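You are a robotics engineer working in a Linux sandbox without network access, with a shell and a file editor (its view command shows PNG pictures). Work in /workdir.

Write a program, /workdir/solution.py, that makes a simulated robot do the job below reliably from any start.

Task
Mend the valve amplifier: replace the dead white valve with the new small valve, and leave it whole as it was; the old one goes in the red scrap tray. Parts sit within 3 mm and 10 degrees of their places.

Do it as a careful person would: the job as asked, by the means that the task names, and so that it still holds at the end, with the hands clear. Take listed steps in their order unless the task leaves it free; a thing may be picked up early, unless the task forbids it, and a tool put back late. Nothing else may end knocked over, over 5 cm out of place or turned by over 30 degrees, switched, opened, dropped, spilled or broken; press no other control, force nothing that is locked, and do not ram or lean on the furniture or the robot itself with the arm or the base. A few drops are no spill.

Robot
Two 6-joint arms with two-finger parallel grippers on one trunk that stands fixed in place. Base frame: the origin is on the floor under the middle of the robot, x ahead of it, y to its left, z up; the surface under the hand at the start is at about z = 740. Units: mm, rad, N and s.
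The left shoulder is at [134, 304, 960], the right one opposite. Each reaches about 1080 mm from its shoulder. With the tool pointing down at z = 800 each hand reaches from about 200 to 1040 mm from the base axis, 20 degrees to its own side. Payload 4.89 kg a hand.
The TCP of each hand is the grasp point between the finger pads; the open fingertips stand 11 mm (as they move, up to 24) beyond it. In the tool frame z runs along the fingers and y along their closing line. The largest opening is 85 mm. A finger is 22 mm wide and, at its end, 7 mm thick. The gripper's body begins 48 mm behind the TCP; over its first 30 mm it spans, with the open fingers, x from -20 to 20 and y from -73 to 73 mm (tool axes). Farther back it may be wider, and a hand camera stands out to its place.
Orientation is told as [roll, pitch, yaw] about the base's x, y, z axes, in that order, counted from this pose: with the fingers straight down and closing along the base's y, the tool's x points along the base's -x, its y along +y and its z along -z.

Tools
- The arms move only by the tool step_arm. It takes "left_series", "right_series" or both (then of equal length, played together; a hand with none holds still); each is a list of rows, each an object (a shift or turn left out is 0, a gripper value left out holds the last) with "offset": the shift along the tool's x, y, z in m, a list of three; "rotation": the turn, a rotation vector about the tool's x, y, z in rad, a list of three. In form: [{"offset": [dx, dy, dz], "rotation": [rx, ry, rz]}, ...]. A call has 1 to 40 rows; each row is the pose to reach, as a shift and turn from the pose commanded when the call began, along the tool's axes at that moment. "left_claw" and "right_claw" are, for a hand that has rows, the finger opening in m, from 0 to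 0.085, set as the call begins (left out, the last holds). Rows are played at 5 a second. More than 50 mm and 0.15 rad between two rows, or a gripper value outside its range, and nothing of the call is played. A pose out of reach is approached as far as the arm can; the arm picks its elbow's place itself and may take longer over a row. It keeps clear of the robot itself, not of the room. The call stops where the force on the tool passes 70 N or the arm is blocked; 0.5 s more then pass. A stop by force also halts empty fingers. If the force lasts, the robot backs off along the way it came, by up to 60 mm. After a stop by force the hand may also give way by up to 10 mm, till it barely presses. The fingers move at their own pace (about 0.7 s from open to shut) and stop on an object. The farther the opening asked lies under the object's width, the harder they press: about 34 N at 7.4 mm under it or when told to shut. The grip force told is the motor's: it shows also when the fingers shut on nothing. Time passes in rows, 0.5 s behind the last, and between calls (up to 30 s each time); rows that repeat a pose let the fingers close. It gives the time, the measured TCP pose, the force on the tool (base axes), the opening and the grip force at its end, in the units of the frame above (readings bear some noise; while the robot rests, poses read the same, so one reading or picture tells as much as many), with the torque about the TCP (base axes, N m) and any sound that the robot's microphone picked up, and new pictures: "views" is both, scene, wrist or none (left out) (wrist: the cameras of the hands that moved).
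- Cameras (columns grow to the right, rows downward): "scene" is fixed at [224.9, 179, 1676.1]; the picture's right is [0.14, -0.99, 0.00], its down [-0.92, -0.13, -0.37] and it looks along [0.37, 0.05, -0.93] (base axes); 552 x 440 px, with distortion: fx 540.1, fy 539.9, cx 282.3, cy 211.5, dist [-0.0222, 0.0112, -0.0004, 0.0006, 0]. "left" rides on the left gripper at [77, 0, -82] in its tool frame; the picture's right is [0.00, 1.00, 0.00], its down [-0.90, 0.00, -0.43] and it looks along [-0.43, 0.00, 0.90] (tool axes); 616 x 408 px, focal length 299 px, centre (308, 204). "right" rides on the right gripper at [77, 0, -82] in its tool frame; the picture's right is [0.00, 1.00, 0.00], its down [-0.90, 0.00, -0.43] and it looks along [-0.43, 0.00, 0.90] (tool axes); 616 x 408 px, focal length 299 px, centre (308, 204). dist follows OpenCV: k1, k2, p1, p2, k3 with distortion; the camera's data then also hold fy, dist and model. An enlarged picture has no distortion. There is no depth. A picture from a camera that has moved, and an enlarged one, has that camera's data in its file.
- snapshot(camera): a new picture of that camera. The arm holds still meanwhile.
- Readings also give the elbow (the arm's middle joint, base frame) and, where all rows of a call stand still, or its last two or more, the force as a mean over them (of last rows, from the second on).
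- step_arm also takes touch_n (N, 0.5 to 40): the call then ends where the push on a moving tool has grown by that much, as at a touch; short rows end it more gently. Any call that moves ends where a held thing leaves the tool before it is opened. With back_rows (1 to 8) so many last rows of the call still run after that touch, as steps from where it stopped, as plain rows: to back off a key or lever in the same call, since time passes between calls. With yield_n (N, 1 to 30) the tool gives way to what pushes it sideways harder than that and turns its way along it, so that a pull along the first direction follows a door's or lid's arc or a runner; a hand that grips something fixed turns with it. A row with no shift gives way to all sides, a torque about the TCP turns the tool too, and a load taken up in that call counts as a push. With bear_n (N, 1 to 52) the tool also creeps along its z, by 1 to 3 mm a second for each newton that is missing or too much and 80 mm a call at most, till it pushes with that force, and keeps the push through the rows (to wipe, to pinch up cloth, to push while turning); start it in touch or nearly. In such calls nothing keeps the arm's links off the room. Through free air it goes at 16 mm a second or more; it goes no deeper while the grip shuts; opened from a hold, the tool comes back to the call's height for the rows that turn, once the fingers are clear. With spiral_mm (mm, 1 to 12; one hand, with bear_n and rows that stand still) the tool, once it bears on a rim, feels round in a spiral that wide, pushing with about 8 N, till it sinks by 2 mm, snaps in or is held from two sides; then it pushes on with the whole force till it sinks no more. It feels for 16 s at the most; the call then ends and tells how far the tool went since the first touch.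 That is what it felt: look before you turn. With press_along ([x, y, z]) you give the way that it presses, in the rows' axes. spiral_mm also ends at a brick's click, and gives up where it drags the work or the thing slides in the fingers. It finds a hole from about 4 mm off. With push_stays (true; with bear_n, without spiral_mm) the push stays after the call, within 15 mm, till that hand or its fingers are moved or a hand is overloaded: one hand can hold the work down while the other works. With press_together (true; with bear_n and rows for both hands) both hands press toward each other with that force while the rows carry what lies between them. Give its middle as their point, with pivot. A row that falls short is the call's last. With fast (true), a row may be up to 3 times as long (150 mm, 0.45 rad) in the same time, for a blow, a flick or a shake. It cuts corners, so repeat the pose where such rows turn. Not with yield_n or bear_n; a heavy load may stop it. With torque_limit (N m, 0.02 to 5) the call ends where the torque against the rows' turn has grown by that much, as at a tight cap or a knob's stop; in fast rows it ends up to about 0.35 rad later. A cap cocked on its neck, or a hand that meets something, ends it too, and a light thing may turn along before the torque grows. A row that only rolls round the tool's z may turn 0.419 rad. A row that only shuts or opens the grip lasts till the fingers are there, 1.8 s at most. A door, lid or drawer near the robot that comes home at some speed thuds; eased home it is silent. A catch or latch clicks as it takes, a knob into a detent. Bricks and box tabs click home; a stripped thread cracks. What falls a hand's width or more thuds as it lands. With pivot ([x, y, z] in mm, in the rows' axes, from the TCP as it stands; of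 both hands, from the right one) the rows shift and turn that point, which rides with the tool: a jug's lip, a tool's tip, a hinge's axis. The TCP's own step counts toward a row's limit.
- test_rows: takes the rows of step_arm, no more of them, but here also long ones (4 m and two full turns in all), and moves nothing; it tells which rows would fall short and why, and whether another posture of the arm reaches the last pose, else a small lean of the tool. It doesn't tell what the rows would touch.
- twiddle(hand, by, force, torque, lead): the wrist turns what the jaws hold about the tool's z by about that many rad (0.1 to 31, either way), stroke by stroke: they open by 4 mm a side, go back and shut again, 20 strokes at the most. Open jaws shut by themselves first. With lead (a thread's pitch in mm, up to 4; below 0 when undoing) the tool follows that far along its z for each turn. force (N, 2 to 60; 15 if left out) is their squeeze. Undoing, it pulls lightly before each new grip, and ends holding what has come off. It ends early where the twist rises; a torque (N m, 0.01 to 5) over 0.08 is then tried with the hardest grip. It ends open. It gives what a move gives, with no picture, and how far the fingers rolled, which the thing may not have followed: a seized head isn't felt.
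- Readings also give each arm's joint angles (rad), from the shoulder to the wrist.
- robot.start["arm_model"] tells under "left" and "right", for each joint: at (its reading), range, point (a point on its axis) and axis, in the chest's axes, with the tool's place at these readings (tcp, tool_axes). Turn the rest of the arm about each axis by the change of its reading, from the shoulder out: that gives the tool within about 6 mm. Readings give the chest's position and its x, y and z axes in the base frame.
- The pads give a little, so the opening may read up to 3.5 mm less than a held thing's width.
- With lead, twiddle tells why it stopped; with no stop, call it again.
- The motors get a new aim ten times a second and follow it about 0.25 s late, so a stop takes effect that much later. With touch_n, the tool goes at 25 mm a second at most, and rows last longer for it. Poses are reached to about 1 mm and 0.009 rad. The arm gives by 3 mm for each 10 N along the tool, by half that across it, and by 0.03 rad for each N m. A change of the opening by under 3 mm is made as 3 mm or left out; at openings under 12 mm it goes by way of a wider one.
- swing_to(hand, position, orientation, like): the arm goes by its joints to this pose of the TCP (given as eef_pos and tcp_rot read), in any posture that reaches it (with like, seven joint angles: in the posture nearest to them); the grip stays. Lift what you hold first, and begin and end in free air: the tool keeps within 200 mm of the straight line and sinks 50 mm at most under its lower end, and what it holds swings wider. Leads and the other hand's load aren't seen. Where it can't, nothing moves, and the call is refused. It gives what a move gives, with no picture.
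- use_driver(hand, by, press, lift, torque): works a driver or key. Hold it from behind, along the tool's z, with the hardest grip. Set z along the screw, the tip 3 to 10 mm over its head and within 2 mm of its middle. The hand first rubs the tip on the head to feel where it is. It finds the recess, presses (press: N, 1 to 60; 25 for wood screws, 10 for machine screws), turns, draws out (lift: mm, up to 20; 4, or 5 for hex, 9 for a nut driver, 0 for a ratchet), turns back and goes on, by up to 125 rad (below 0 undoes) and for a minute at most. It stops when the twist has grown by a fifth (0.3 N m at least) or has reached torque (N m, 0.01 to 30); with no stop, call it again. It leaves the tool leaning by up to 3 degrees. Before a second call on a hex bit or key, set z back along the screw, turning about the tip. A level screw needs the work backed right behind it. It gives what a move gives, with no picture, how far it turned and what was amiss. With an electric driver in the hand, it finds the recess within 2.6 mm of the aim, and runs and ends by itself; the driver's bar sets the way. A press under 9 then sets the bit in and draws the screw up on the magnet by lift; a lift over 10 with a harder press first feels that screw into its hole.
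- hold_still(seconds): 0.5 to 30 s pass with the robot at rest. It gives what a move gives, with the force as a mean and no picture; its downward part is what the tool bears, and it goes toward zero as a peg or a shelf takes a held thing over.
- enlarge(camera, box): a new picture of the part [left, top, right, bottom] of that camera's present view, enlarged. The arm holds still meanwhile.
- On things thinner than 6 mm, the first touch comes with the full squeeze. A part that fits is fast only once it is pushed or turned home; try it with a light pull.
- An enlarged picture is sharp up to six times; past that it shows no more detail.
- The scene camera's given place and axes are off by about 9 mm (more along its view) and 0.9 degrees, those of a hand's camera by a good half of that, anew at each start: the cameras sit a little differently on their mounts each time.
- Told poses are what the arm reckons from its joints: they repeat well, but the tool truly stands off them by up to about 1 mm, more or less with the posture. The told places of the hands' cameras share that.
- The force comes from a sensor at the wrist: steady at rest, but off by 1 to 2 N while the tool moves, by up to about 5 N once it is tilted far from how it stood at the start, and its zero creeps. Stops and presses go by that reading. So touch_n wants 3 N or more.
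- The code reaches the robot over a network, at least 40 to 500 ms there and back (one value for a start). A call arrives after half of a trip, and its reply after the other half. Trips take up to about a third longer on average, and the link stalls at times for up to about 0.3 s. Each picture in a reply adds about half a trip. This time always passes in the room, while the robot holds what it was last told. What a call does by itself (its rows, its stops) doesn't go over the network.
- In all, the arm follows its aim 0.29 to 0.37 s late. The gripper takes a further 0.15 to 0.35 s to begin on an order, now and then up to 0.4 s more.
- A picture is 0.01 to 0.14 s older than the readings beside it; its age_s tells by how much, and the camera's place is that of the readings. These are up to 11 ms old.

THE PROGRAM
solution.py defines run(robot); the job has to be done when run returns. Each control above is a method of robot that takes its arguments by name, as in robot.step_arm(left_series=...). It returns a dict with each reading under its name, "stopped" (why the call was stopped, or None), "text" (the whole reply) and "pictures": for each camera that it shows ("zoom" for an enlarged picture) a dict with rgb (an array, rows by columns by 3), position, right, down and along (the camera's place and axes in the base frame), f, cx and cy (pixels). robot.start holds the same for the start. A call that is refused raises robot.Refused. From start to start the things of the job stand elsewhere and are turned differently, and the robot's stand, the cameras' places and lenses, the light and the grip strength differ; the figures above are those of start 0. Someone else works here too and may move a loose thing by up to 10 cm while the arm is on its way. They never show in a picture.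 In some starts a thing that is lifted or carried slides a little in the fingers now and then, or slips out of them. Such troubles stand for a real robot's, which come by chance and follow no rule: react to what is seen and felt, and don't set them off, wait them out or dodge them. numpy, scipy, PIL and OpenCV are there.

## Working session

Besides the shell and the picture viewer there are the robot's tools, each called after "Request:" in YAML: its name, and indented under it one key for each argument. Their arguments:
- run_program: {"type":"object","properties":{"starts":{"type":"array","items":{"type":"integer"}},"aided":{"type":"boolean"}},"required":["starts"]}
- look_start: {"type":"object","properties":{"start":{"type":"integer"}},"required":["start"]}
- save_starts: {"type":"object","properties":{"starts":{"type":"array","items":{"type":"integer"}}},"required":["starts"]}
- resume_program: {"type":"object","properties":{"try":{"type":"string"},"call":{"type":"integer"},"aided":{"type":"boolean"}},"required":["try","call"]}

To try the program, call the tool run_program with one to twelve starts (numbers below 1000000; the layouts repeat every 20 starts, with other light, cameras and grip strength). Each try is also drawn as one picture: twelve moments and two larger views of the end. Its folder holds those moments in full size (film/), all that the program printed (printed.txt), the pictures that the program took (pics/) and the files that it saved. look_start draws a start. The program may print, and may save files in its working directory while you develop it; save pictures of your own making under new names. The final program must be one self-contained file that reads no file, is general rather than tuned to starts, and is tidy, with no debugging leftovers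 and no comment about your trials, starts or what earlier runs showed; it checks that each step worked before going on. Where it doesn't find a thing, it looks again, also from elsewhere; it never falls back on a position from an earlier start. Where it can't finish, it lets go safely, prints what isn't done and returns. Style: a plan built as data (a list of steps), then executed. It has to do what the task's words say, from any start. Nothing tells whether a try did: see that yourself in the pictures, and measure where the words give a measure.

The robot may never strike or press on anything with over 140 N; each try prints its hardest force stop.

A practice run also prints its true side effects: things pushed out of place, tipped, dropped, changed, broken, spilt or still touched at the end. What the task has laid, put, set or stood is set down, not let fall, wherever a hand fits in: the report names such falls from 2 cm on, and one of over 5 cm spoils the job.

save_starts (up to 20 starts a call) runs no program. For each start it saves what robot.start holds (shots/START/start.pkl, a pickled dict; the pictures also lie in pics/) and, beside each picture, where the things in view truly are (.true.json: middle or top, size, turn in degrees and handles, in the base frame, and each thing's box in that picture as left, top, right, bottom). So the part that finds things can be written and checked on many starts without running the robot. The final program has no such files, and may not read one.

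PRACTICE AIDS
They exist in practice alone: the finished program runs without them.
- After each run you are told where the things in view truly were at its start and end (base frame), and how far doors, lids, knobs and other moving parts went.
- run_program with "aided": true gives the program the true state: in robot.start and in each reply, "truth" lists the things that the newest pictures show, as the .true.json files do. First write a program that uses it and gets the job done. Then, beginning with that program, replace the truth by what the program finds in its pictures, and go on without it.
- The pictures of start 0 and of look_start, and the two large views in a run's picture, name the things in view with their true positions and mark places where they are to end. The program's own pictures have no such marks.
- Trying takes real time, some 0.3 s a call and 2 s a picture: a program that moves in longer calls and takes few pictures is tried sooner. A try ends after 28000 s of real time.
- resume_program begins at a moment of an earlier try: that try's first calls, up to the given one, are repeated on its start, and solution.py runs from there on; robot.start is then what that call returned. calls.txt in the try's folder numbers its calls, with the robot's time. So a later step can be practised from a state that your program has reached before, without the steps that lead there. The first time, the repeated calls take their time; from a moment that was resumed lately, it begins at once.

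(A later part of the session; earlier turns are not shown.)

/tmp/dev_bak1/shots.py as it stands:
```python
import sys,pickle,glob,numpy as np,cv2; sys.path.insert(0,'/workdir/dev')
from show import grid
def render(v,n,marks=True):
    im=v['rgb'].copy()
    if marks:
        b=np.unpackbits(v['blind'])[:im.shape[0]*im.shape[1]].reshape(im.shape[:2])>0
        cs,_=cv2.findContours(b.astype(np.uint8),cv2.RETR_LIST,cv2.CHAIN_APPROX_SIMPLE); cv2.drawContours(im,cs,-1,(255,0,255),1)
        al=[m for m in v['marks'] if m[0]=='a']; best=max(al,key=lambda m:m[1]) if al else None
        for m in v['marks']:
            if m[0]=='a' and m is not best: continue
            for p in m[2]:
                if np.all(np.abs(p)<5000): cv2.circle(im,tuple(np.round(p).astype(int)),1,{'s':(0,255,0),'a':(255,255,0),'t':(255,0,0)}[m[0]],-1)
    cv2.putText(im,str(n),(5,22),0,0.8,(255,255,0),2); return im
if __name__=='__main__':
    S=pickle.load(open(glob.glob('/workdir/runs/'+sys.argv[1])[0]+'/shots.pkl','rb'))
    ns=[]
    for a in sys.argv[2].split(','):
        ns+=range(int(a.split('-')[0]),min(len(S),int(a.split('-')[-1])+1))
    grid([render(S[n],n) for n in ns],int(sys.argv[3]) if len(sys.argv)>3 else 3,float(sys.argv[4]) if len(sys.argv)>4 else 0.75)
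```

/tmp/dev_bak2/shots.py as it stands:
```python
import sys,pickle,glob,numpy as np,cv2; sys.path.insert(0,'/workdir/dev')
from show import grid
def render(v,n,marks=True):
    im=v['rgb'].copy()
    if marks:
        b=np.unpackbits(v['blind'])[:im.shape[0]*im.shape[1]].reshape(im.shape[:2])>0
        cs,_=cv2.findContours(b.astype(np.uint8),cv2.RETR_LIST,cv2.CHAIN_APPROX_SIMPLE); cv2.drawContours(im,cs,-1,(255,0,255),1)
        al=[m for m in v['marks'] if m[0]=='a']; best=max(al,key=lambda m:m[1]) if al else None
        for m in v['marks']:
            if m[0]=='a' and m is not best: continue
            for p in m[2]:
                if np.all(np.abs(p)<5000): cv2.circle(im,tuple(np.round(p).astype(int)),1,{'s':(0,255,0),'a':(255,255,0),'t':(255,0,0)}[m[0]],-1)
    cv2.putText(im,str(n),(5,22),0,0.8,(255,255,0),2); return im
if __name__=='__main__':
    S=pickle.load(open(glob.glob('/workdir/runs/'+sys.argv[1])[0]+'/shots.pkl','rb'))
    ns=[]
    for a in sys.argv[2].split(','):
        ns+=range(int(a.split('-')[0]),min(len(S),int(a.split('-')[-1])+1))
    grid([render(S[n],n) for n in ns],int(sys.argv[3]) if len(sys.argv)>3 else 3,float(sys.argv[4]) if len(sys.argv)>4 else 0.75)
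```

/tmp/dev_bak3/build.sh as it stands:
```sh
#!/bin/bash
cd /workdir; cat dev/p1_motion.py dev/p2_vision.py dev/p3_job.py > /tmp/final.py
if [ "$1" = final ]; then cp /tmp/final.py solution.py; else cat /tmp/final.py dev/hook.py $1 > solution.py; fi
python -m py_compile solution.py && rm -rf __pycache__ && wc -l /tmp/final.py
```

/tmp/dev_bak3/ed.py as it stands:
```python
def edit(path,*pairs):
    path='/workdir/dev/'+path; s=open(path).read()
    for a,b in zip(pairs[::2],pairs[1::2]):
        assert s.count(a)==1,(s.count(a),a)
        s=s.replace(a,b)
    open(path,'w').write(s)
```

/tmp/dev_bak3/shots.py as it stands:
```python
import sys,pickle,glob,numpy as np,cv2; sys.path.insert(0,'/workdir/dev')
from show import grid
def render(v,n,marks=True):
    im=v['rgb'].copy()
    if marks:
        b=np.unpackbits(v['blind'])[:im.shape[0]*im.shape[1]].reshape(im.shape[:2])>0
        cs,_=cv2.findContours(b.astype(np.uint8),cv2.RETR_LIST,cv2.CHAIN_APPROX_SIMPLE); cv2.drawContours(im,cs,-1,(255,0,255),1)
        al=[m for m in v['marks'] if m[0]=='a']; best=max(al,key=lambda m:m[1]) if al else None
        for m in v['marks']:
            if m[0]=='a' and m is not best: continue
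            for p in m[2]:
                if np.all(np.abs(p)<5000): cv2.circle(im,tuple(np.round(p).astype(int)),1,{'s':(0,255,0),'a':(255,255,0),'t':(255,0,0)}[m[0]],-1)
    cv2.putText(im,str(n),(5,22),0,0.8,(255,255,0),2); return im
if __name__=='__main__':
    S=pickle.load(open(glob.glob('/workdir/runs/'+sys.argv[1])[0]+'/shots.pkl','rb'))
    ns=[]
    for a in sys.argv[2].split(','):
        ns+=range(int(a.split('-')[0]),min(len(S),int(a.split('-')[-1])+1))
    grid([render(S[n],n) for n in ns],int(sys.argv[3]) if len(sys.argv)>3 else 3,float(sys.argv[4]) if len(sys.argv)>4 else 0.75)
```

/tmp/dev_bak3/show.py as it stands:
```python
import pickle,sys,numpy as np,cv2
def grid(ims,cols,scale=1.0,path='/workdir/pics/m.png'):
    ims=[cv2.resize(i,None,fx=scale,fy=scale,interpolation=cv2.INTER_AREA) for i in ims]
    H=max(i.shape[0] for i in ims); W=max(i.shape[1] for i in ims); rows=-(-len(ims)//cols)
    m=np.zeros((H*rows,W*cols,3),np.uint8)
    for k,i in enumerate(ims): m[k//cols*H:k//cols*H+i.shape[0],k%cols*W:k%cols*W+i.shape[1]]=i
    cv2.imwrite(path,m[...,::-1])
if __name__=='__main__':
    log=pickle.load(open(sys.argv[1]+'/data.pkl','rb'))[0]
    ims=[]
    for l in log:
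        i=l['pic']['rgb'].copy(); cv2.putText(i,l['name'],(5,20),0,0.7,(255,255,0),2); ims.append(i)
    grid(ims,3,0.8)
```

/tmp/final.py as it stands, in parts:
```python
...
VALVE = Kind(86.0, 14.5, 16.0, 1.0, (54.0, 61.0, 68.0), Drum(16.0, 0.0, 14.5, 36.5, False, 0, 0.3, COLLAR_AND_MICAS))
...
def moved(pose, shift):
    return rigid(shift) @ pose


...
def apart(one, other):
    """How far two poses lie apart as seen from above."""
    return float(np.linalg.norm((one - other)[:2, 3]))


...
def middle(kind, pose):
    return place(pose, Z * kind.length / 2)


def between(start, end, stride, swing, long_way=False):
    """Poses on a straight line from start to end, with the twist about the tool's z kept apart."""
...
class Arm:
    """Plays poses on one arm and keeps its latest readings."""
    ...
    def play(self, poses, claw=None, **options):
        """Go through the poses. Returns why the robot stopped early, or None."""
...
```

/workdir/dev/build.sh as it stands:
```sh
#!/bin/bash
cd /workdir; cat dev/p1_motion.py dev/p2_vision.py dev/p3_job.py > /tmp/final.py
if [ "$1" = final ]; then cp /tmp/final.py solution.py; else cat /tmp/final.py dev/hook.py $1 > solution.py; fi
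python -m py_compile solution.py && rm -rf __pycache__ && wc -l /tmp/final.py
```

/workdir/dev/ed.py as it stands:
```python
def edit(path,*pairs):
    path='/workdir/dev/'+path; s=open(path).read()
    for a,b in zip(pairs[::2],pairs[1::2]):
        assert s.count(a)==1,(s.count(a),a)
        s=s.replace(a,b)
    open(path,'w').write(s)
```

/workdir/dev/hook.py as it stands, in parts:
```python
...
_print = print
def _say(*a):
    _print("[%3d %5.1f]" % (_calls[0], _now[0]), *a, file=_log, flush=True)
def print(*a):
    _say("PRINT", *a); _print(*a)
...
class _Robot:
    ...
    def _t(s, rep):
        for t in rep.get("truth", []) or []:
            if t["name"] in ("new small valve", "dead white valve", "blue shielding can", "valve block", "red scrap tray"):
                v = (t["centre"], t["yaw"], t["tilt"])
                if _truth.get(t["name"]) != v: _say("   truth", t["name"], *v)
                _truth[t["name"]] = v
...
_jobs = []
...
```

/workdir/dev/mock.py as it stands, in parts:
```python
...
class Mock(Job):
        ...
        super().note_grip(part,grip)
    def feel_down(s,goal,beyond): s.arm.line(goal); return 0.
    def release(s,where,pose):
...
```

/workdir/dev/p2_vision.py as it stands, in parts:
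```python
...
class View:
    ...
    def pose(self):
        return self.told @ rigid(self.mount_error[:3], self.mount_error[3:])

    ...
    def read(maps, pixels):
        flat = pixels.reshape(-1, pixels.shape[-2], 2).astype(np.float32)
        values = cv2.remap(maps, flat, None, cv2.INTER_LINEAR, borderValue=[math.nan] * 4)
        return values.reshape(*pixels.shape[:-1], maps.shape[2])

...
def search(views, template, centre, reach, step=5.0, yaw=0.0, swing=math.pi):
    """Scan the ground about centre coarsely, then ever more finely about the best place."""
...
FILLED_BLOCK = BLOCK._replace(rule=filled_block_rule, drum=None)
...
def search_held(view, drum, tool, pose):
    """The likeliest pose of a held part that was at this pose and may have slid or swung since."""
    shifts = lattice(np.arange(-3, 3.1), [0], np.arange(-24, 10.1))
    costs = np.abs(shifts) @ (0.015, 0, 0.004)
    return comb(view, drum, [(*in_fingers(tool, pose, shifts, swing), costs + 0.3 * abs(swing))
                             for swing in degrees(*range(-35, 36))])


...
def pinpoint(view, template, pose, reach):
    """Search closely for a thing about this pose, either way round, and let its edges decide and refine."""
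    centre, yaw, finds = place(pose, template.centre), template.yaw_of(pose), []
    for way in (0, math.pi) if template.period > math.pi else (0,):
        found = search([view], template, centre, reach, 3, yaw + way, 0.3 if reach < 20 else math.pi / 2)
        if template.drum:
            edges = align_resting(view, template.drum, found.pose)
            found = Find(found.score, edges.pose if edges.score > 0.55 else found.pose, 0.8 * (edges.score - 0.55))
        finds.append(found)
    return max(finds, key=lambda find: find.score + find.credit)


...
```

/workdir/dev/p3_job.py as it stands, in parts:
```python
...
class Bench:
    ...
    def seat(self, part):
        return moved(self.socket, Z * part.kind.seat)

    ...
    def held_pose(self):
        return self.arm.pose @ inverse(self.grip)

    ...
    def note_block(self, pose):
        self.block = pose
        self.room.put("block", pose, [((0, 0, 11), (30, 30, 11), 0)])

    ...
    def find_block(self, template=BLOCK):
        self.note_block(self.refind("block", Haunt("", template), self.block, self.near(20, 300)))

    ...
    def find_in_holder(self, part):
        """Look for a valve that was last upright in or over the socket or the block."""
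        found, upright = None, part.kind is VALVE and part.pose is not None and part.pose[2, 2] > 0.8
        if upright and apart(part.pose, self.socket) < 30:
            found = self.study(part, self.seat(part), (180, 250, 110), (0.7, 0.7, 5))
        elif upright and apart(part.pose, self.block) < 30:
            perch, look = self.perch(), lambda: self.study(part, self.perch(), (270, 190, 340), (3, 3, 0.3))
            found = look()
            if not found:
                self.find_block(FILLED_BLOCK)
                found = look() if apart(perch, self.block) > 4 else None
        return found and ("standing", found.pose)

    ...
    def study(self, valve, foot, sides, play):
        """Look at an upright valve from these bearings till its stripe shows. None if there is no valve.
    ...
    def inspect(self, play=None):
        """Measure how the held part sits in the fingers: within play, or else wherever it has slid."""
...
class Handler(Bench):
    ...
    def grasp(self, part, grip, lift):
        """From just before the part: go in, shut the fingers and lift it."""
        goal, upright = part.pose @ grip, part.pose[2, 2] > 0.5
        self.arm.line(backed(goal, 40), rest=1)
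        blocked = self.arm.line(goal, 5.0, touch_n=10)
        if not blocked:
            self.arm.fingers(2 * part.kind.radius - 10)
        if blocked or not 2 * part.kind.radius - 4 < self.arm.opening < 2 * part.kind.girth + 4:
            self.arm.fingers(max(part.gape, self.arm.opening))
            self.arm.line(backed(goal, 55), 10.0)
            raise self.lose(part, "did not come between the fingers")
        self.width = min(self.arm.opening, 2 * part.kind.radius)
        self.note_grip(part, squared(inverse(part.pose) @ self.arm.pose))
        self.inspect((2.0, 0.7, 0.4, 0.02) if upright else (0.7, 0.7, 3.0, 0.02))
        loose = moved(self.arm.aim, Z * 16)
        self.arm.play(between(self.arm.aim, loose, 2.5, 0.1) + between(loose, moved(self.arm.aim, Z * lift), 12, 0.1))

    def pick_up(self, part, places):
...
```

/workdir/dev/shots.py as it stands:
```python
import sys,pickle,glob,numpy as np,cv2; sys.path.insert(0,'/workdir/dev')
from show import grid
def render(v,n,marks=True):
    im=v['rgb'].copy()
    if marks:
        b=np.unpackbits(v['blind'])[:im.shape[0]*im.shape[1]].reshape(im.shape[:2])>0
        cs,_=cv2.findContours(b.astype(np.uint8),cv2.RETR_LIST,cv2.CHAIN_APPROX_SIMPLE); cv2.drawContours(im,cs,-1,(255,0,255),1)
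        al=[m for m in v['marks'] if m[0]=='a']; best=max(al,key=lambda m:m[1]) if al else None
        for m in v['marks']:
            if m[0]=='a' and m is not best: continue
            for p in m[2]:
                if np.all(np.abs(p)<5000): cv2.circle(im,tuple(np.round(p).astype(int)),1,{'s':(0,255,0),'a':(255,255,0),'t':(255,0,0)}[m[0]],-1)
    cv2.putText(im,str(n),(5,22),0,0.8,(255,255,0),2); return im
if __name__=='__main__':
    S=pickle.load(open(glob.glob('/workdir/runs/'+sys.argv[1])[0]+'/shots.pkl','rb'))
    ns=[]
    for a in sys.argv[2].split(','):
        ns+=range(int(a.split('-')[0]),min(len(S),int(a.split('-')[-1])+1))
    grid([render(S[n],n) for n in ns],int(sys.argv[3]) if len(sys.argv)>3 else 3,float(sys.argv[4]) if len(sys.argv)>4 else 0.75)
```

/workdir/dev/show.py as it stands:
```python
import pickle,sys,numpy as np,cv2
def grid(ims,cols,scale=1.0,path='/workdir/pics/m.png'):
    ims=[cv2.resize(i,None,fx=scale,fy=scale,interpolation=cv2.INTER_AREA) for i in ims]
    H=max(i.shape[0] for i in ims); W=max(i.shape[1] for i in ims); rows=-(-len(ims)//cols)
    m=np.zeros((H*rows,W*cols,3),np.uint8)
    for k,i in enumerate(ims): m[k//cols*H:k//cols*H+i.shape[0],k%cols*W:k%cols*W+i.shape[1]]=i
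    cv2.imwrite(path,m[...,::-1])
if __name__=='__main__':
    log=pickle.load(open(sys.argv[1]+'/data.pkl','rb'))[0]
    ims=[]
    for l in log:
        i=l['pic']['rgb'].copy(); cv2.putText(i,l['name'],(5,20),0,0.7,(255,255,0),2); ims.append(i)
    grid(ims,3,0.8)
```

```bash
cd /workdir && grep -v "  search\|  align\|STEP" runs/024_start202/log.txt | awk -F'[][ ]+' '$2>=78 && $2<=122' | cut -c1-150; python dev/shots.py 024_start202 32-39 4 0.6
```

```text
[ 78 157.2]   arm 4 {} [585.5, 380.7, 776.8] [-0.002, 0.574, -1.049] F [0.4, 0.9, -1.6] o 28.3  
[ 78 157.2]    truth new small valve [575.0, 396.0, 765.0] 19.0 92
[ 78 157.2] INJECT new valve [576.4 396.5 765.6]
[ 79 158.4]   arm 2 {'left_claw': 0.038299999999999994} [585.2, 380.6, 780.8] [-0.002, 0.574, -1.049] F [0.2, 1.0, -0.7] o 38.4  
[ 79 158.4]    truth new small valve [576.0, 397.0, 756.0] 19.0 92
[ 80 160.3]   arm 6 {'left_claw': 0.019} [585.8, 380.6, 807.6] [-0.002, 0.574, -1.049] F [0.4, 1.0, -1.8] o 28.3  
[ 80 160.3]    truth new small valve [576.0, 396.0, 781.0] 19.0 92
[ 81 162.8]   arm 8 {} [599.4, 424.2, 821.3] [0.649, 0.154, -0.189] F [0.2, 1.7, -1.3] o 28.3  
[ 81 162.8]    truth new small valve [597.0, 444.0, 796.0] -147.0 75
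[ 81 162.8] INJECT new valve [590.3 437.9 807.5]
[ 82 163.9]   arm 2 {'left_claw': 0.038299999999999994} [602.5, 435.8, 825.2] [0.71, -0.035, -0.058] F [0.3, 1.8, 0.0] o 38.4  
[ 82 163.9]    truth new small valve [623.0, 452.0, 756.0] 79.0 92
[ 83 167.9]   arm 16 {'left_claw': 0.019} [621.2, 496.4, 844.1] [0.002, -1.003, 1.047] F [-0.4, 2.3, 0.1] o 19.2  
[ 83 167.9]  note new valve lost mid [626.8 506.3 825.9] z[  0.  -0. 100.]
[ 84 169.7]   arm 2 {'left_claw': 0.048} [621.4, 496.0, 894.3] [0.002, -1.003, 1.047] F [-0.5, 2.6, -0.1] o 48.5  
[ 84 169.7] PRINT stand the new valve in its block: the new valve has slipped out of the fingers
[ 84 169.7]  note new valve lost mid [626.8 506.3 825.9] z[  0.  -0. 100.]
[ 85 172.3]   arm 9 {'left_claw': 0.085} [627.8, 491.8, 843.3] [-0.003, -0.255, 1.571] F [0.1, 1.2, 0.1] o 85.1  
[ 85 172.3]  reach cost 0.10 [627.6 491.7 842.9] z[  0  25 -97] x[  0 -97 -25] cpu 0.0
[ 87 176.0]   arm 13 {'left_claw': 0.085} [613.8, 503.2, 842.7] [0.004, -0.251, 0.176] F [0.4, 0.4, -0.2] o 85.1  
[ 87 176.0]  reach cost 0.15 [613.4 503.2 842.9] z[ 24   4 -97] x[-95 -17 -25] cpu 0.0
[ 89 181.4]   arm 21 {'left_claw': 0.085} [640.9, 501.0, 842.9] [0.005, -0.253, 2.789] F [-0.3, 0.4, -0.5] o 85.1  
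[ 89 181.4]  reach cost 0.27 [640.8 501.2 842.9] z[-23   8 -97] x[ 91 -33 -25] cpu 0.1
[ 91 187.2]   arm 23 {'left_claw': 0.085} [648.8, 505.0, 875.4] [-0.001, 0.349, 0.002] F [0.1, 0.2, -1.0] o 85.1  
[ 91 187.2]  reach cost 0.28 [648.4 505.6 875.4] z[-34   0 -94] x[-94   0  34] cpu 0.1
[ 92 187.2]   pinpoint 30 hole 0.62 +0.00 [629.5 505.  740. ]
[ 93 189.5]   arm 6 {'left_claw': 0.085} [632.6, 506.0, 1034.4] [0.002, 0.351, 0.002] F [0.6, 0.4, -0.7] o 85.1  
[ 93 189.5]  reach cost 0.03 [ 632.6  505.8 1034.7] z[-34   0 -94] x[-94   0  34] cpu 0.0
[ 95 196.0]   arm 6 {'left_claw': 0.085} [642.1, 451.3, 891.2] [0.002, 0.351, 0.002] F [0.3, 0.3, -0.9] o 85.1  
[ 95 196.0]  reach cost 0.03 [642.3 451.4 891.4] z[-34   0 -94] x[-94   0  34] cpu 0.0
[ 96 196.0]   pinpoint 32 base 0.95 +0.21 [624.1 452.  756. ]
[ 96 196.0]  note new valve lying mid [624.1 452.  756. ] z[100.  -7.   0.]
[ 96 196.0] PRINT stand the new valve in its block: the hand has no room at the new valve
[ 96 196.0]  note new valve lost mid [624.1 452.  756. ] z[100.  -7.   0.]
[ 97 202.7]   arm 3 {'left_claw': 0.085} [645.3, 451.5, 891.4] [0.002, 0.351, 0.002] F [0.7, 0.8, -1.0] o 85.1  
[ 97 202.7]  reach cost 0.00 [645.2 451.7 891.4] z[-34   0 -94] x[-94   0  34] cpu 0.0
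[ 98 202.7]   pinpoint 33 base 0.95 +0.22 [624.4 451.6 756. ]
[ 98 202.7]  note new valve lying mid [624.4 451.6 756. ] z[100.  -7.   0.]
[ 99 210.3]   arm 7 {'left_claw': 0.039} [636.1, 428.6, 825.3] [0.284, -0.197, 0.042] F [0.7, 1.5, -0.5] o 38.8  
[ 99 210.3]  reach cost 4.52 [636.1 428.6 824.9] z[ 18  29 -94] x[-98  -4 -20] cpu 1.9
[100 210.3]   pinpoint 34 base 0.86 -0.10 [630.1 464.3 756. ]
[100 210.3]  note new valve lost mid [624.4 451.6 756. ] z[100.  -7.   0.]
[100 210.3] PRINT stand the new valve in its block: the new valve is not where it was
[100 210.3]  note new valve lost mid [624.4 451.6 756. ] z[100.  -7.   0.]
[101 213.2]   arm 8 {'left_claw': 0.085} [629.4, 451.2, 1034.3] [0.003, 0.349, -0.003] F [0.6, 0.6, -0.3] o 85.1  
[101 213.2]  reach cost 0.13 [ 630.2  451.2 1034.7] z[-34   0 -94] x[-94   0  34] cpu 0.0
[103 220.0]   arm 6 {'left_claw': 0.085} [647.5, 450.5, 891.7] [0.0, 0.348, -0.005] F [0.2, 0.3, -0.8] o 85.1  
[103 220.0]  reach cost 0.03 [647.8 450.8 891.4] z[-34   0 -94] x[-94   0  34] cpu 0.0
[104 220.0]   pinpoint 36 base 0.95 +0.19 [624.2 451.8 756. ]
[104 220.0]  note new valve lying mid [624.2 451.8 756. ] z[100.  -7.   0.]
[104 220.0] PRINT stand the new valve in its block: the hand has no room at the new valve
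[104 220.0]  note new valve lost mid [624.2 451.8 756. ] z[100.  -7.   0.]
[105 226.6]   arm 3 {'left_claw': 0.085} [645.5, 451.0, 891.8] [0.0, 0.348, -0.005] F [0.9, 0.4, -0.3] o 85.1  
[105 226.6]  reach cost 0.00 [645.3 451.5 891.4] z[-34   0 -94] x[-94   0  34] cpu 0.0
[106 226.6]   pinpoint 37 base 0.95 +0.20 [624.4 451.7 756. ]
[106 226.6]  note new valve lying mid [624.4 451.7 756. ] z[100.  -8.   0.]
[107 233.3]   arm 7 {'left_claw': 0.039} [636.4, 428.8, 824.8] [0.281, -0.197, 0.038] F [-0.3, 0.8, -0.1] o 39.1  
[107 233.3]  reach cost 4.53 [636.  428.7 824.9] z[ 18  29 -94] x[-98  -4 -20] cpu 1.8
[108 233.3]   pinpoint 38 base 0.84 +0.11 [624.8 452.4 756. ]
[109 234.9]   arm 2 {} [639.1, 433.1, 811.3] [0.286, -0.204, 0.038] F [0.3, 1.1, -0.5] o 39.1  
[110 237.5]   arm 9 {'touch_n': 10} [645.7, 444.2, 772.8] [0.286, -0.204, 0.038] F [0.3, 1.0, 0.2] o 39.1  
[111 239.2]   arm 3 {'left_claw': 0.019} [645.8, 444.3, 773.0] [0.286, -0.204, 0.038] F [-0.1, 0.9, 1.0] o 28.3  
[111 239.2]    truth new small valve [623.0, 447.0, 756.0] 90.0 92
[111 239.2]  held new valve in tool [66.9 -0.   7.1] z[-99   0  16] x[-16  28 -95]
[112 239.2]  held new valve in tool [65.5  0.2  4.6] z[-98   0  19] x[-19  28 -94]
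[113 242.1]   arm 9 {} [645.6, 444.2, 813.0] [0.286, -0.204, 0.038] F [0.1, 1.3, -0.4] o 28.3  
[113 242.1]    truth new small valve [623.0, 447.0, 796.0] 91.0 92
[114 249.3]   arm 24 {} [558.4, 406.0, 828.5] [0.005, -0.197, 2.619] F [0.6, 1.4, -1.0] o 28.3  
[114 249.3]    truth new small valve [577.0, 396.0, 811.0] -124.0 93
[114 249.3]  reach cost 0.69 [558.6 406.2 828.2] z[-17  10 -98] x[ 85 -49 -19] cpu 1.7
[115 249.3]    truth new small valve [577.0, 395.0, 811.0] -124.0 93
[115 249.3]  held new valve in tool [65.6 -0.7  3. ] z[-97   0  23] x[-22  28 -94]
[116 251.0]   arm 2 {} [558.8, 405.2, 828.2] [0.0, -0.236, 2.622] F [0.8, 1.0, -0.7] o 28.3  
[116 251.0]    truth new small valve [576.0, 395.0, 810.0] -120.0 91
[117 255.5]   arm 26 {'touch_n': 5} [558.8, 405.4, 773.9] [0.0, -0.232, 2.622] F [-0.1, 0.3, -0.8] o 28.3 stopped in row 19 (left hand): the force on 
[117 255.5]    truth new small valve [577.0, 395.0, 756.0] -121.0 91
[118 257.3]   arm 3 {'left_claw': 0.042} [558.8, 405.4, 773.9] [0.0, -0.232, 2.622] F [0.3, 0.0, -0.6] o 42.4  
[118 257.3]    truth new small valve [576.0, 395.0, 756.0] -123.0 92
[118 257.3]  note new valve lying mid [576.1 395.8 756. ] z[-87.  50.   0.]
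[119 259.4]   arm 7 {} [569.5, 398.6, 826.8] [0.0, -0.231, 2.621] F [0.5, 0.5, -0.6] o 42.4  
[119 259.4]  note new valve lost mid [576.1 395.8 756. ] z[-87.  50.   0.]
[120 264.4]   arm 21 {'left_claw': 0.085} [597.3, 395.6, 891.4] [-0.002, 0.349, -0.006] F [0.0, 0.4, -0.5] o 84.7  
[120 264.4]  reach cost 0.26 [597.2 395.5 891.4] z[-34   0 -94] x[-94   0  34] cpu 0.0
[121 264.4]   pinpoint 41 base 0.96 +0.27 [577.3 395.6 756. ]
[121 264.4]  note new valve lying mid [577.3 395.6 756. ] z[-87.  49.   0.]
[122 270.9]   arm 22 {'left_claw': 0.048} [528.3, 422.7, 809.7] [0.0, 0.698, 2.623] F [0.9, 0.3, 1.0] o 47.7  
[122 270.9]  reach cost 0.38 [529.  423.  809.1] z[ 56 -32 -77] x[ 67 -38  64] cpu 0.7
```

View /workdir/pics/m.png

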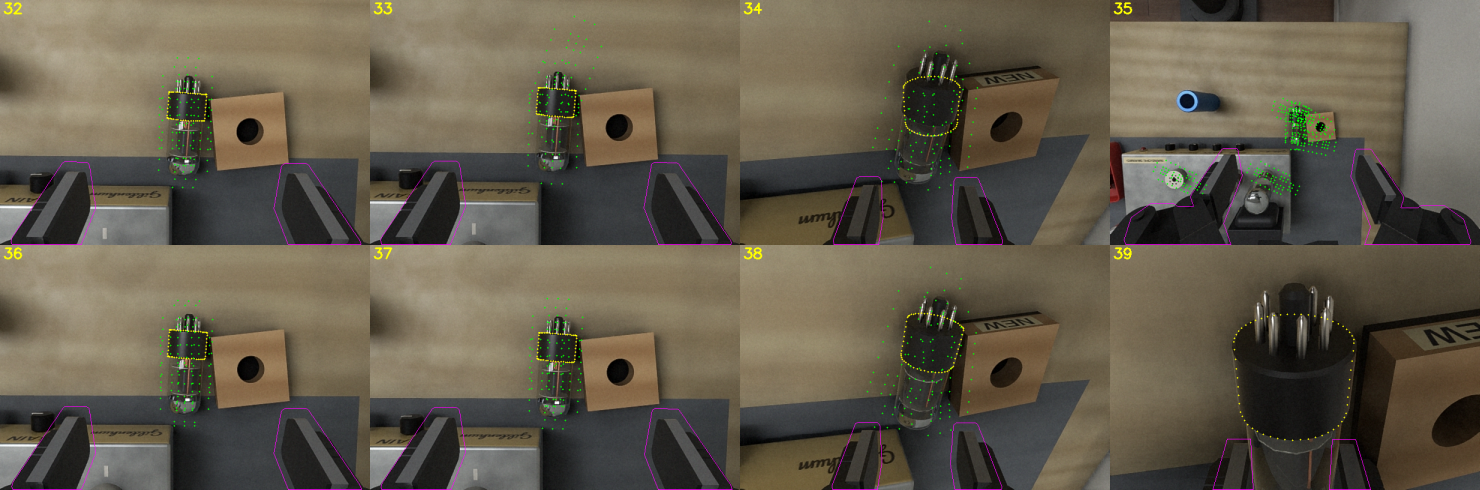

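```bash
cd /workdir && python - <<'EOF'
import sys; sys.path.insert(0,'dev')
from ed import edit
edit('p2_vision.py',
'''    for way in (0, math.pi) if template.period > math.pi else (0,):
        found = search([view], template, centre, reach, 3, yaw + way, 0.3 if reach < 20 else math.pi / 2)
''',
'''    for way, span in [(0, 1), (0, reach), (math.pi, reach)][:2 + (template.period > math.pi)]:
        found = search([view], template, centre, span, 3, yaw + way, 0.3 if span < 20 else math.pi / 2)
''',
"np.arange(-24, 10.1))", "np.arange(-36, 10.1))")
edit('p3_job.py',
'''        found, upright = None, part.kind is VALVE and part.pose is not None and part.pose[2, 2] > 0.8
        if upright and apart(part.pose, self.socket) < 30:
            found = self.study(part, self.seat(part), (180, 250, 110), (0.7, 0.7, 5))
        elif upright and apart(part.pose, self.block) < 30:
            perch, look = self.perch(), lambda: self.study(part, self.perch(), (270, 190, 340), (3, 3, 0.3))
            found = look()
            if not found:
                self.find_block(FILLED_BLOCK)
                found = look() if apart(perch, self.block) > 4 else None
''',
'''        found, upright = None, part.kind is VALVE and part.pose is not None and part.pose[2, 2] > 0.5
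        if upright and apart(part.pose, self.socket) < 80:
            found = self.study(part, self.seat(part), (180, 250, 110), (0.7, 0.7, 5))
        elif upright and apart(part.pose, self.block) < 80:
            block, look = self.block, lambda: self.study(part, self.perch(), (270, 190, 340), (3, 3, 0.3))
            found = look()
            if not found:
                self.find_block(FILLED_BLOCK)
                if apart(block, self.block) > 6:
                    found = look()
                else:
                    self.note_block(block)
''',
'''        loose = moved(self.arm.aim, Z * 16)
        self.arm.play(between(self.arm.aim, loose, 2.5, 0.1) + between(loose, moved(self.arm.aim, Z * lift), 12, 0.1))
''',
'''        self.lift(lift)

    def lift(self, height):
        """Draw the held part straight up till it is seen to have risen this far, should it slide."""
        goal = self.held_pose()[2, 3] + height
        for _ in range(3):
            loose, top = (moved(self.arm.aim, Z * rise) for rise in (min(height, 16), height))
            self.arm.play(between(self.arm.aim, loose, 2.5, 0.1) + between(loose, top, 12, 0.1))
            self.inspect()
            height = goal - self.held_pose()[2, 3] if self.grip_seen else 20
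            if height < 4:
                return
''')
EOF
python - <<'EOF'
import re,glob
for f in sorted(glob.glob('/workdir/runs/01[3-9]_*/log.txt'))+sorted(glob.glob('/workdir/runs/024_*/log.txt')):
    L=[l for l in open(f).read().split('\n') if '  arm ' in l or 'slipped' in l or 'INJECT' in l]
    for i,l in enumerate(L):
        if 'slipped' in l and not any('INJECT' in x for x in L[max(i-7,0):i]):
            g=max(j for j in range(i) if re.search(r"left_claw': 0.0(19|3)\}",L[j]))
            print(f.split('/')[-2],l.split(': ')[-1][:16],'calls since grasp',i-g-2,'|',re.sub(r'\s+',' ',L[g])[1:10],'|',re.sub(r'\s+',' ',re.sub(r'\{.*?\}|F \[.*?\]','',L[i-2]))[1:130])
EOF
```

```text
015_start15 the new valve ha calls since grasp 0 |  95 170.8 |  95 170.8] arm 3 [505.1, 299.2, 770.6] [-0.15, 0.33, 0.019] o 28.8 
016_start1 the can has slip calls since grasp 2 |  24 42.4] |  27 49.4] arm 13 [675.6, 68.6, 855.5] [0.005, -0.006, 0.007] o 30.4 stopped in row 12 (left hand): the held thing left the tool; 
016_start1 the can has slip calls since grasp 2 | 118 237.2 | 121 241.6] arm 14 [674.6, 68.1, 966.1] [0.0, -0.004, -0.002] o 30.4 stopped in row 6 (left hand): the held thing left the tool; t
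017_start13 the can has slip calls since grasp 2 | 148 303.9 | 151 312.6] arm 29 [470.9, 229.5, 810.1] [0.71, 0.342, 0.152] o 30.1 stopped in row 18 (left hand): the held thing left the tool; 
019_start45 the can has slip calls since grasp 5 |  24 46.2] |  30 60.1] arm 3 [527.9, 159.4, 855.8] [0.002, -0.019, -0.004] o 27.2 
019_start59 the can has slip calls since grasp 2 | 115 284.7 | 118 290.0] arm 14 [573.4, 161.8, 942.2] [0.002, -0.002, 0.005] o 30.4 stopped in row 5 (left hand): the held thing left the tool;
024_start202 the can has slip calls since grasp 2 | 177 390.5 | 180 396.2] arm 14 [680.9, 228.0, 967.8] [0.005, -0.009, 0.003] o 30.4 stopped in row 11 (left hand): the held thing left the tool
```

```bash
cd /workdir && cat > dev/x_drop.py <<'EOF'


# ---- development only: let parts fall now and then
import random as _random
_rng = _random.Random(); _budget = [6]; _play = Arm.play; _seen = {}
def _play2(self, poses, claw=None, **o):
    job = _jobs[0] if _jobs else None
    if job and self is job.arm and job.held and claw is None and not o and len(poses) > 6 and _budget[0] and _seen.get(job.held.name, 0) < 3 \
            and _rng.random() < (0.55 if apart(poses[0], poses[-1]) > 40 else 0.06):
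        _budget[0] -= 1; _seen[job.held.name] = _seen.get(job.held.name, 0) + 1; k = _rng.randrange(1, len(poses) - 2); shut = 2 * job.held.kind.radius - 10
        _play(self, poses[:k]); _say("INJECT", job.held.name, middle(job.held.kind, job.held_pose())); _print("x: DROP " + job.held.name)
        watch, self.watch = self.watch, None
        _play(self, poses[k:k + 2], claw=self.opening + 10); self.watch = watch
        _play(self, [self.aim] * 2, claw=shut)
        return _play(self, poses[k + 2:])
    return _play(self, poses, claw, **o)
Arm.play = _play2
PLAN = [s._replace(tries=min(s.tries, 8)) for s in PLAN]
EOF
sed -i 's/"valve block", "red scrap tray"):/"valve block", "red scrap tray", "valve amplifier chassis"):/' dev/hook.py
sed -i 's/    def feel_down(s,goal,beyond)/    def lift(s,h): s.arm.line(moved(s.arm.aim,Z*h))\n&/' dev/mock.py
dev/build.sh dev/x_drop.py; awk 'length>120{print FILENAME": "FNR": "length}' dev/p*.py
```

```text
1617 /tmp/final.py
```

Request:
run_program:
  starts: [204,206,207,208,209,211]
  aided: true

```text
start 204: the program ran to its end; ended at 98 s after 50 calls; force stops 0; side effects: none; picture: runs/025_start204/film.png
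truly, at the start (base frame, mm): big power valve middle [675.0, 232.0, 848.0], turned -90.0 degrees; big power valve middle [675.0, 292.0, 848.0], turned -90.0 degrees; new small valve middle [495.0, 314.0, 756.0], turned -118.0 degrees; blue shielding can middle [675.0, 115.0, 841.0], turned -90.0 degrees; dead white valve middle [675.0, 115.0, 839.0], turned -90.0 degrees; scrap tray top [602.0, -85.0, 744.0], turned -88.0 degrees; red scrap tray middle [602.0, -85.0, 756.0], turned -88.0 degrees; red jack plug middle [644.0, -211.0, 747.0], turned 179.0 degrees; yellow jack plug middle [688.0, -193.0, 747.0], turned 179.0 degrees; green jack plug middle [732.0, -209.0, 747.0], turned 179.0 degrees; purple jack plug middle [776.0, -199.0, 747.0], turned 179.0 degrees; valve amplifier chassis middle [706.0, 170.0, 803.0], turned -90.0 degrees
truly, at the end (base frame, mm): big power valve middle [675.0, 232.0, 848.0], turned -90.0 degrees; big power valve middle [675.0, 292.0, 848.0], turned -90.0 degrees; new small valve middle [495.0, 314.0, 756.0], turned -118.0 degrees; blue shielding can middle [578.0, 149.0, 770.0], turned -63.0 degrees; dead white valve middle [675.0, 115.0, 839.0], turned -90.0 degrees; scrap tray top [602.0, -85.0, 744.0], turned -88.0 degrees; valve amplifier chassis middle [706.0, 170.0, 803.0], turned -90.0 degrees; red scrap tray middle [602.0, -85.0, 756.0], turned -88.0 degrees; valve block middle [783.0, 444.0, 751.0], turned -100.0 degrees; yellow jack plug middle [688.0, -193.0, 747.0], turned 179.0 degrees; red jack plug middle [644.0, -211.0, 747.0], turned 179.0 degrees; valve leaflet middle [974.0, 245.0, 873.0], turned -88.0 degrees; green jack plug middle [732.0, -209.0, 747.0], turned 179.0 degrees; purple jack plug middle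 [776.0, -199.0, 747.0], turned 179.0 degrees
x: DROP can
take the can off and stand it aside: the can has slipped out of the fingers
take the can off and stand it aside: the arm has no room there
take the can off and stand it aside: the arm has no room there
take the can off and stand it aside: the arm has no room there
take the can off and stand it aside: the arm has no room there
take the can off and stand it aside: the arm has no room there
take the can off and stand it aside: the arm has no room there
take the can off and stand it aside: the arm has no room there
Not done: take the can off and stand it aside; find the way round that the socket is keyed; lay the dead valve in the red tray; see where the block is now; stand the new valve in its block; push the new valve home; put the can back on; see that the dead valve is still in the tray; draw the hand back

start 206: the program ran to its end; ended at 1830 s after 680 calls; force stops 0; side effects: none; picture: runs/025_start206/film.png
truly, at the start (base frame, mm): big power valve middle [625.0, 332.0, 848.0], turned -90.0 degrees; big power valve middle [625.0, 392.0, 848.0], turned -90.0 degrees; new small valve middle [751.0, 545.0, 756.0], turned -177.0 degrees; blue shielding can middle [625.0, 215.0, 841.0], turned -90.0 degrees; dead white valve middle [625.0, 215.0, 839.0], turned -90.0 degrees; scrap tray top [704.0, 27.0, 744.0], turned -80.0 degrees; red scrap tray middle [704.0, 27.0, 756.0], turned -80.0 degrees; yellow jack plug middle [638.0, -93.0, 747.0], turned 179.0 degrees; red jack plug middle [594.0, -111.0, 747.0], turned 179.0 degrees; green jack plug middle [682.0, -109.0, 747.0], turned 179.0 degrees; purple jack plug middle [726.0, -99.0, 747.0], turned 179.0 degrees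; valve block middle [610.0, 503.0, 751.0], turned -106.0 degrees; valve amplifier chassis middle [656.0, 270.0, 803.0], turned -90.0 degrees
truly, at the end (base frame, mm): big power valve middle [625.0, 332.0, 848.0], turned -90.0 degrees; big power valve middle [625.0, 392.0, 848.0], turned -90.0 degrees; new small valve middle [569.0, 503.0, 773.0], turned 31.0 degrees; blue shielding can middle [475.0, 261.0, 786.0], turned -90.0 degrees; dead white valve middle [702.0, 35.0, 760.0], turned 104.0 degrees; scrap tray top [704.0, 27.0, 744.0], turned -80.0 degrees; red scrap tray middle [704.0, 27.0, 756.0], turned -80.0 degrees; valve amplifier chassis middle [656.0, 270.0, 803.0], turned -90.0 degrees; yellow jack plug middle [638.0, -93.0, 747.0], turned 179.0 degrees; purple jack plug middle [726.0, -99.0, 747.0], turned 179.0 degrees; green jack plug middle [682.0, -109.0, 747.0], turned 179.0 degrees; red jack plug middle [594.0, -111.0, 747.0], turned 179.0 degrees; valve leaflet middle [916.0, 364.0, 873.0], turned -85.0 degrees
x: DROP new valve
stand the new valve in its block: the new valve has slipped out of the fingers
stand the new valve in its block: the new valve is not to be seen
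stand the new valve in its block: the new valve is not to be seen
stand the new valve in its block: the new valve is not to be seen
stand the new valve in its block: the new valve is not to be seen
stand the new valve in its block: the new valve is not to be seen
stand the new valve in its block: the new valve is not to be seen
stand the new valve in its block: the new valve is not to be seen
Not done: stand the new valve in its block; push the new valve home; put the can back on; see that the dead valve is still in the tray; draw the hand back

start 207: the program ran to its end; ended at 308 s after 152 calls; force stops 0; side effects: none; picture: runs/025_start207/film.png
truly, at the start (base frame, mm): big power valve middle [675.0, 282.0, 848.0], turned -90.0 degrees; big power valve middle [675.0, 342.0, 848.0], turned -90.0 degrees; new small valve middle [710.0, 562.0, 756.0], turned 55.0 degrees; blue shielding can middle [675.0, 165.0, 841.0], turned -90.0 degrees; dead white valve middle [675.0, 165.0, 839.0], turned -90.0 degrees; scrap tray top [715.0, -25.0, 744.0], turned -76.0 degrees; valve block middle [618.0, 462.0, 751.0], turned -92.0 degrees; red scrap tray middle [715.0, -25.0, 756.0], turned -76.0 degrees; red jack plug middle [644.0, -161.0, 747.0], turned 179.0 degrees; yellow jack plug middle [688.0, -143.0, 747.0], turned 179.0 degrees; green jack plug middle [732.0, -159.0, 747.0], turned 179.0 degrees; valve amplifier chassis middle [706.0, 220.0, 803.0], turned -90.0 degrees; purple jack plug middle [776.0, -149.0, 747.0], turned 179.0 degrees
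truly, at the end (base frame, mm): big power valve middle [675.0, 282.0, 848.0], turned -90.0 degrees; big power valve middle [675.0, 342.0, 848.0], turned -90.0 degrees; new small valve middle [527.0, 344.0, 783.0], turned -98.0 degrees; blue shielding can middle [524.0, 210.0, 786.0], turned -90.0 degrees; dead white valve middle [713.0, -17.0, 760.0], turned 109.0 degrees; scrap tray top [715.0, -25.0, 744.0], turned -76.0 degrees; valve block middle [618.0, 462.0, 751.0], turned -92.0 degrees; valve amplifier chassis middle [706.0, 220.0, 803.0], turned -90.0 degrees; red scrap tray middle [715.0, -25.0, 756.0], turned -76.0 degrees
x: DROP new valve
stand the new valve in its block: the new valve has slipped out of the fingers
x: DROP new valve
stand the new valve in its block: the new valve found no footing
stand the new valve in its block: the new valve found no footing
stand the new valve in its block: the new valve found no footing
stand the new valve in its block: the new valve found no footing
stand the new valve in its block: the new valve found no footing
stand the new valve in its block: the new valve found no footing
stand the new valve in its block: the new valve found no footing
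Not done: stand the new valve in its block; push the new valve home; put the can back on; see that the dead valve is still in the tray; draw the hand back

start 208: the program ran to its end; ended at 346 s after 145 calls; force stops 0; side effects: none; picture: runs/025_start208/film.png
truly, at the start (base frame, mm): big power valve middle [825.0, 232.0, 848.0], turned -90.0 degrees; big power valve middle [825.0, 292.0, 848.0], turned -90.0 degrees; new small valve middle [728.0, 454.0, 756.0], turned -76.0 degrees; blue shielding can middle [825.0, 115.0, 841.0], turned -90.0 degrees; dead white valve middle [825.0, 115.0, 839.0], turned -90.0 degrees; scrap tray top [909.0, -87.0, 744.0], turned -85.0 degrees; red jack plug middle [794.0, -211.0, 747.0], turned 179.0 degrees; yellow jack plug middle [838.0, -193.0, 747.0], turned 179.0 degrees
truly, at the end (base frame, mm): big power valve middle [825.0, 232.0, 848.0], turned -90.0 degrees; big power valve middle [825.0, 292.0, 848.0], turned -90.0 degrees; new small valve middle [728.0, 454.0, 756.0], turned -76.0 degrees; blue shielding can middle [673.0, 159.0, 786.0], turned -90.0 degrees; dead white valve middle [681.0, 300.0, 756.0], turned 64.0 degrees; scrap tray top [909.0, -87.0, 744.0], turned -85.0 degrees; valve block middle [859.0, 394.0, 751.0], turned -75.0 degrees; valve amplifier chassis middle [856.0, 170.0, 803.0], turned -90.0 degrees
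x: DROP dead valve
lay the dead valve in the red tray: the dead valve has slipped out of the fingers
x: DROP dead valve
lay the dead valve in the red tray: the dead valve has slipped out of the fingers
lay the dead valve in the red tray: the dead valve is not where it was
lay the dead valve in the red tray: the dead valve is not where it was
lay the dead valve in the red tray: the dead valve is not where it was
lay the dead valve in the red tray: the dead valve is not where it was
lay the dead valve in the red tray: the dead valve is not where it was
lay the dead valve in the red tray: the dead valve is not where it was
Not done: lay the dead valve in the red tray; see where the block is now; stand the new valve in its block; push the new valve home; put the can back on; see that the dead valve is still in the tray; draw the hand back

start 209: the program ran to its end; ended at 509 s after 189 calls; force stops 0; side effects: none; picture: runs/025_start209/film.png
truly, at the start (base frame, mm): big power valve middle [575.0, 282.0, 848.0], turned -90.0 degrees; big power valve middle [575.0, 342.0, 848.0], turned -90.0 degrees; new small valve middle [673.0, 445.0, 756.0], turned -54.0 degrees; blue shielding can middle [575.0, 165.0, 841.0], turned -90.0 degrees; dead white valve middle [575.0, 165.0, 839.0], turned -90.0 degrees; scrap tray top [605.0, -24.0, 744.0], turned -88.0 degrees; red scrap tray middle [605.0, -24.0, 756.0], turned -88.0 degrees; yellow jack plug middle [588.0, -143.0, 747.0], turned 179.0 degrees; red jack plug middle [544.0, -161.0, 747.0], turned 179.0 degrees; green jack plug middle [632.0, -159.0, 747.0], turned 179.0 degrees; purple jack plug middle [676.0, -149.0, 747.0], turned 179.0 degrees; valve amplifier chassis middle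 [606.0, 220.0, 803.0], turned -90.0 degrees; valve block middle [518.0, 453.0, 751.0], turned -126.0 degrees
truly, at the end (base frame, mm): big power valve middle [575.0, 282.0, 848.0], turned -90.0 degrees; big power valve middle [575.0, 342.0, 848.0], turned -90.0 degrees; new small valve middle [673.0, 445.0, 756.0], turned -54.0 degrees; blue shielding can middle [426.0, 210.0, 786.0], turned -133.0 degrees; dead white valve middle [654.0, -32.0, 779.0], turned 45.0 degrees; scrap tray top [605.0, -23.0, 744.0], turned -88.0 degrees; valve block middle [518.0, 453.0, 751.0], turned -126.0 degrees; valve amplifier chassis middle [606.0, 220.0, 803.0], turned -90.0 degrees; red jack plug middle [544.0, -161.0, 747.0], turned 179.0 degrees; yellow jack plug middle [588.0, -143.0, 747.0], turned 179.0 degrees
x: DROP can
take the can off and stand it aside: the can has slipped out of the fingers
x: DROP dead valve
lay the dead valve in the red tray: the dead valve has slipped out of the fingers
lay the dead valve in the red tray: the dead valve did not come between the fingers
lay the dead valve in the red tray: the dead valve did not come between the fingers
lay the dead valve in the red tray: the dead valve did not come between the fingers
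lay the dead valve in the red tray: the dead valve did not come between the fingers
lay the dead valve in the red tray: the dead valve is not where it was
lay the dead valve in the red tray: the dead valve did not come between the fingers
lay the dead valve in the red tray: the dead valve did not come between the fingers
Not done: lay the dead valve in the red tray; see where the block is now; stand the new valve in its block; push the new valve home; put the can back on; see that the dead valve is still in the tray; draw the hand back

start 211: the program ran to its end; ended at 446 s after 216 calls; force stops 0; side effects: none; picture: runs/025_start211/film.png
truly, at the start (base frame, mm): big power valve middle [725.0, 232.0, 848.0], turned -90.0 degrees; big power valve middle [725.0, 292.0, 848.0], turned -90.0 degrees; new small valve middle [576.0, 373.0, 756.0], turned 111.0 degrees; blue shielding can middle [725.0, 115.0, 841.0], turned -90.0 degrees; dead white valve middle [725.0, 115.0, 839.0], turned -90.0 degrees; scrap tray top [756.0, -72.0, 744.0], turned -82.0 degrees; valve block middle [685.0, 394.0, 751.0], turned -96.0 degrees; red jack plug middle [694.0, -211.0, 747.0], turned 179.0 degrees; red scrap tray middle [756.0, -72.0, 756.0], turned -82.0 degrees; yellow jack plug middle [738.0, -193.0, 747.0], turned 179.0 degrees; valve amplifier chassis middle [756.0, 170.0, 803.0], turned -90.0 degrees; green jack plug middle [782.0, -209.0, 747.0], turned 179.0 degrees; purple jack plug middle [826.0, -199.0, 747.0], turned 179.0 degrees
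truly, at the end (base frame, mm): big power valve middle [725.0, 232.0, 848.0], turned -90.0 degrees; big power valve middle [725.0, 292.0, 848.0], turned -90.0 degrees; new small valve middle [576.0, 373.0, 756.0], turned 111.0 degrees; blue shielding can middle [545.0, 159.0, 786.0], turned -39.0 degrees; dead white valve middle [776.0, 19.0, 810.0], turned -14.0 degrees; scrap tray top [756.0, -72.0, 744.0], turned -82.0 degrees; valve amplifier chassis middle [756.0, 170.0, 803.0], turned -90.0 degrees; red scrap tray middle [756.0, -72.0, 756.0], turned -82.0 degrees; valve leaflet middle [1004.0, 157.0, 873.0], turned -97.0 degrees; yellow jack plug middle [738.0, -193.0, 747.0], turned 179.0 degrees; purple jack plug middle [826.0, -199.0, 747.0], turned 179.0 degrees; valve block middle [685.0, 394.0, 751.0], turned -96.0 degrees; green jack plug middle [782.0, -209.0, 747.0], turned 179.0 degrees; red jack plug middle [694.0, -211.0, 747.0], turned 179.0 degrees
x: DROP can
take the can off and stand it aside: the can has slipped out of the fingers
x: DROP can
take the can off and stand it aside: the can has slipped out of the fingers
x: DROP can
take the can off and stand it aside: the can has slipped out of the fingers
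x: DROP dead valve
lay the dead valve in the red tray: the dead valve has slipped out of the fingers
lay the dead valve in the red tray: the dead valve did not come between the fingers
lay the dead valve in the red tray: the dead valve did not come between the fingers
lay the dead valve in the red tray: the dead valve did not come between the fingers
lay the dead valve in the red tray: the dead valve did not come between the fingers
lay the dead valve in the red tray: the dead valve did not come between the fingers
lay the dead valve in the red tray: the dead valve did not come between the fingers
lay the dead valve in the red tray: the dead valve did not come between the fingers
Not done: lay the dead valve in the red tray; see where the block is now; stand the new valve in its block; push the new valve home; put the can back on; see that the dead valve is still in the tray; draw the hand back
```

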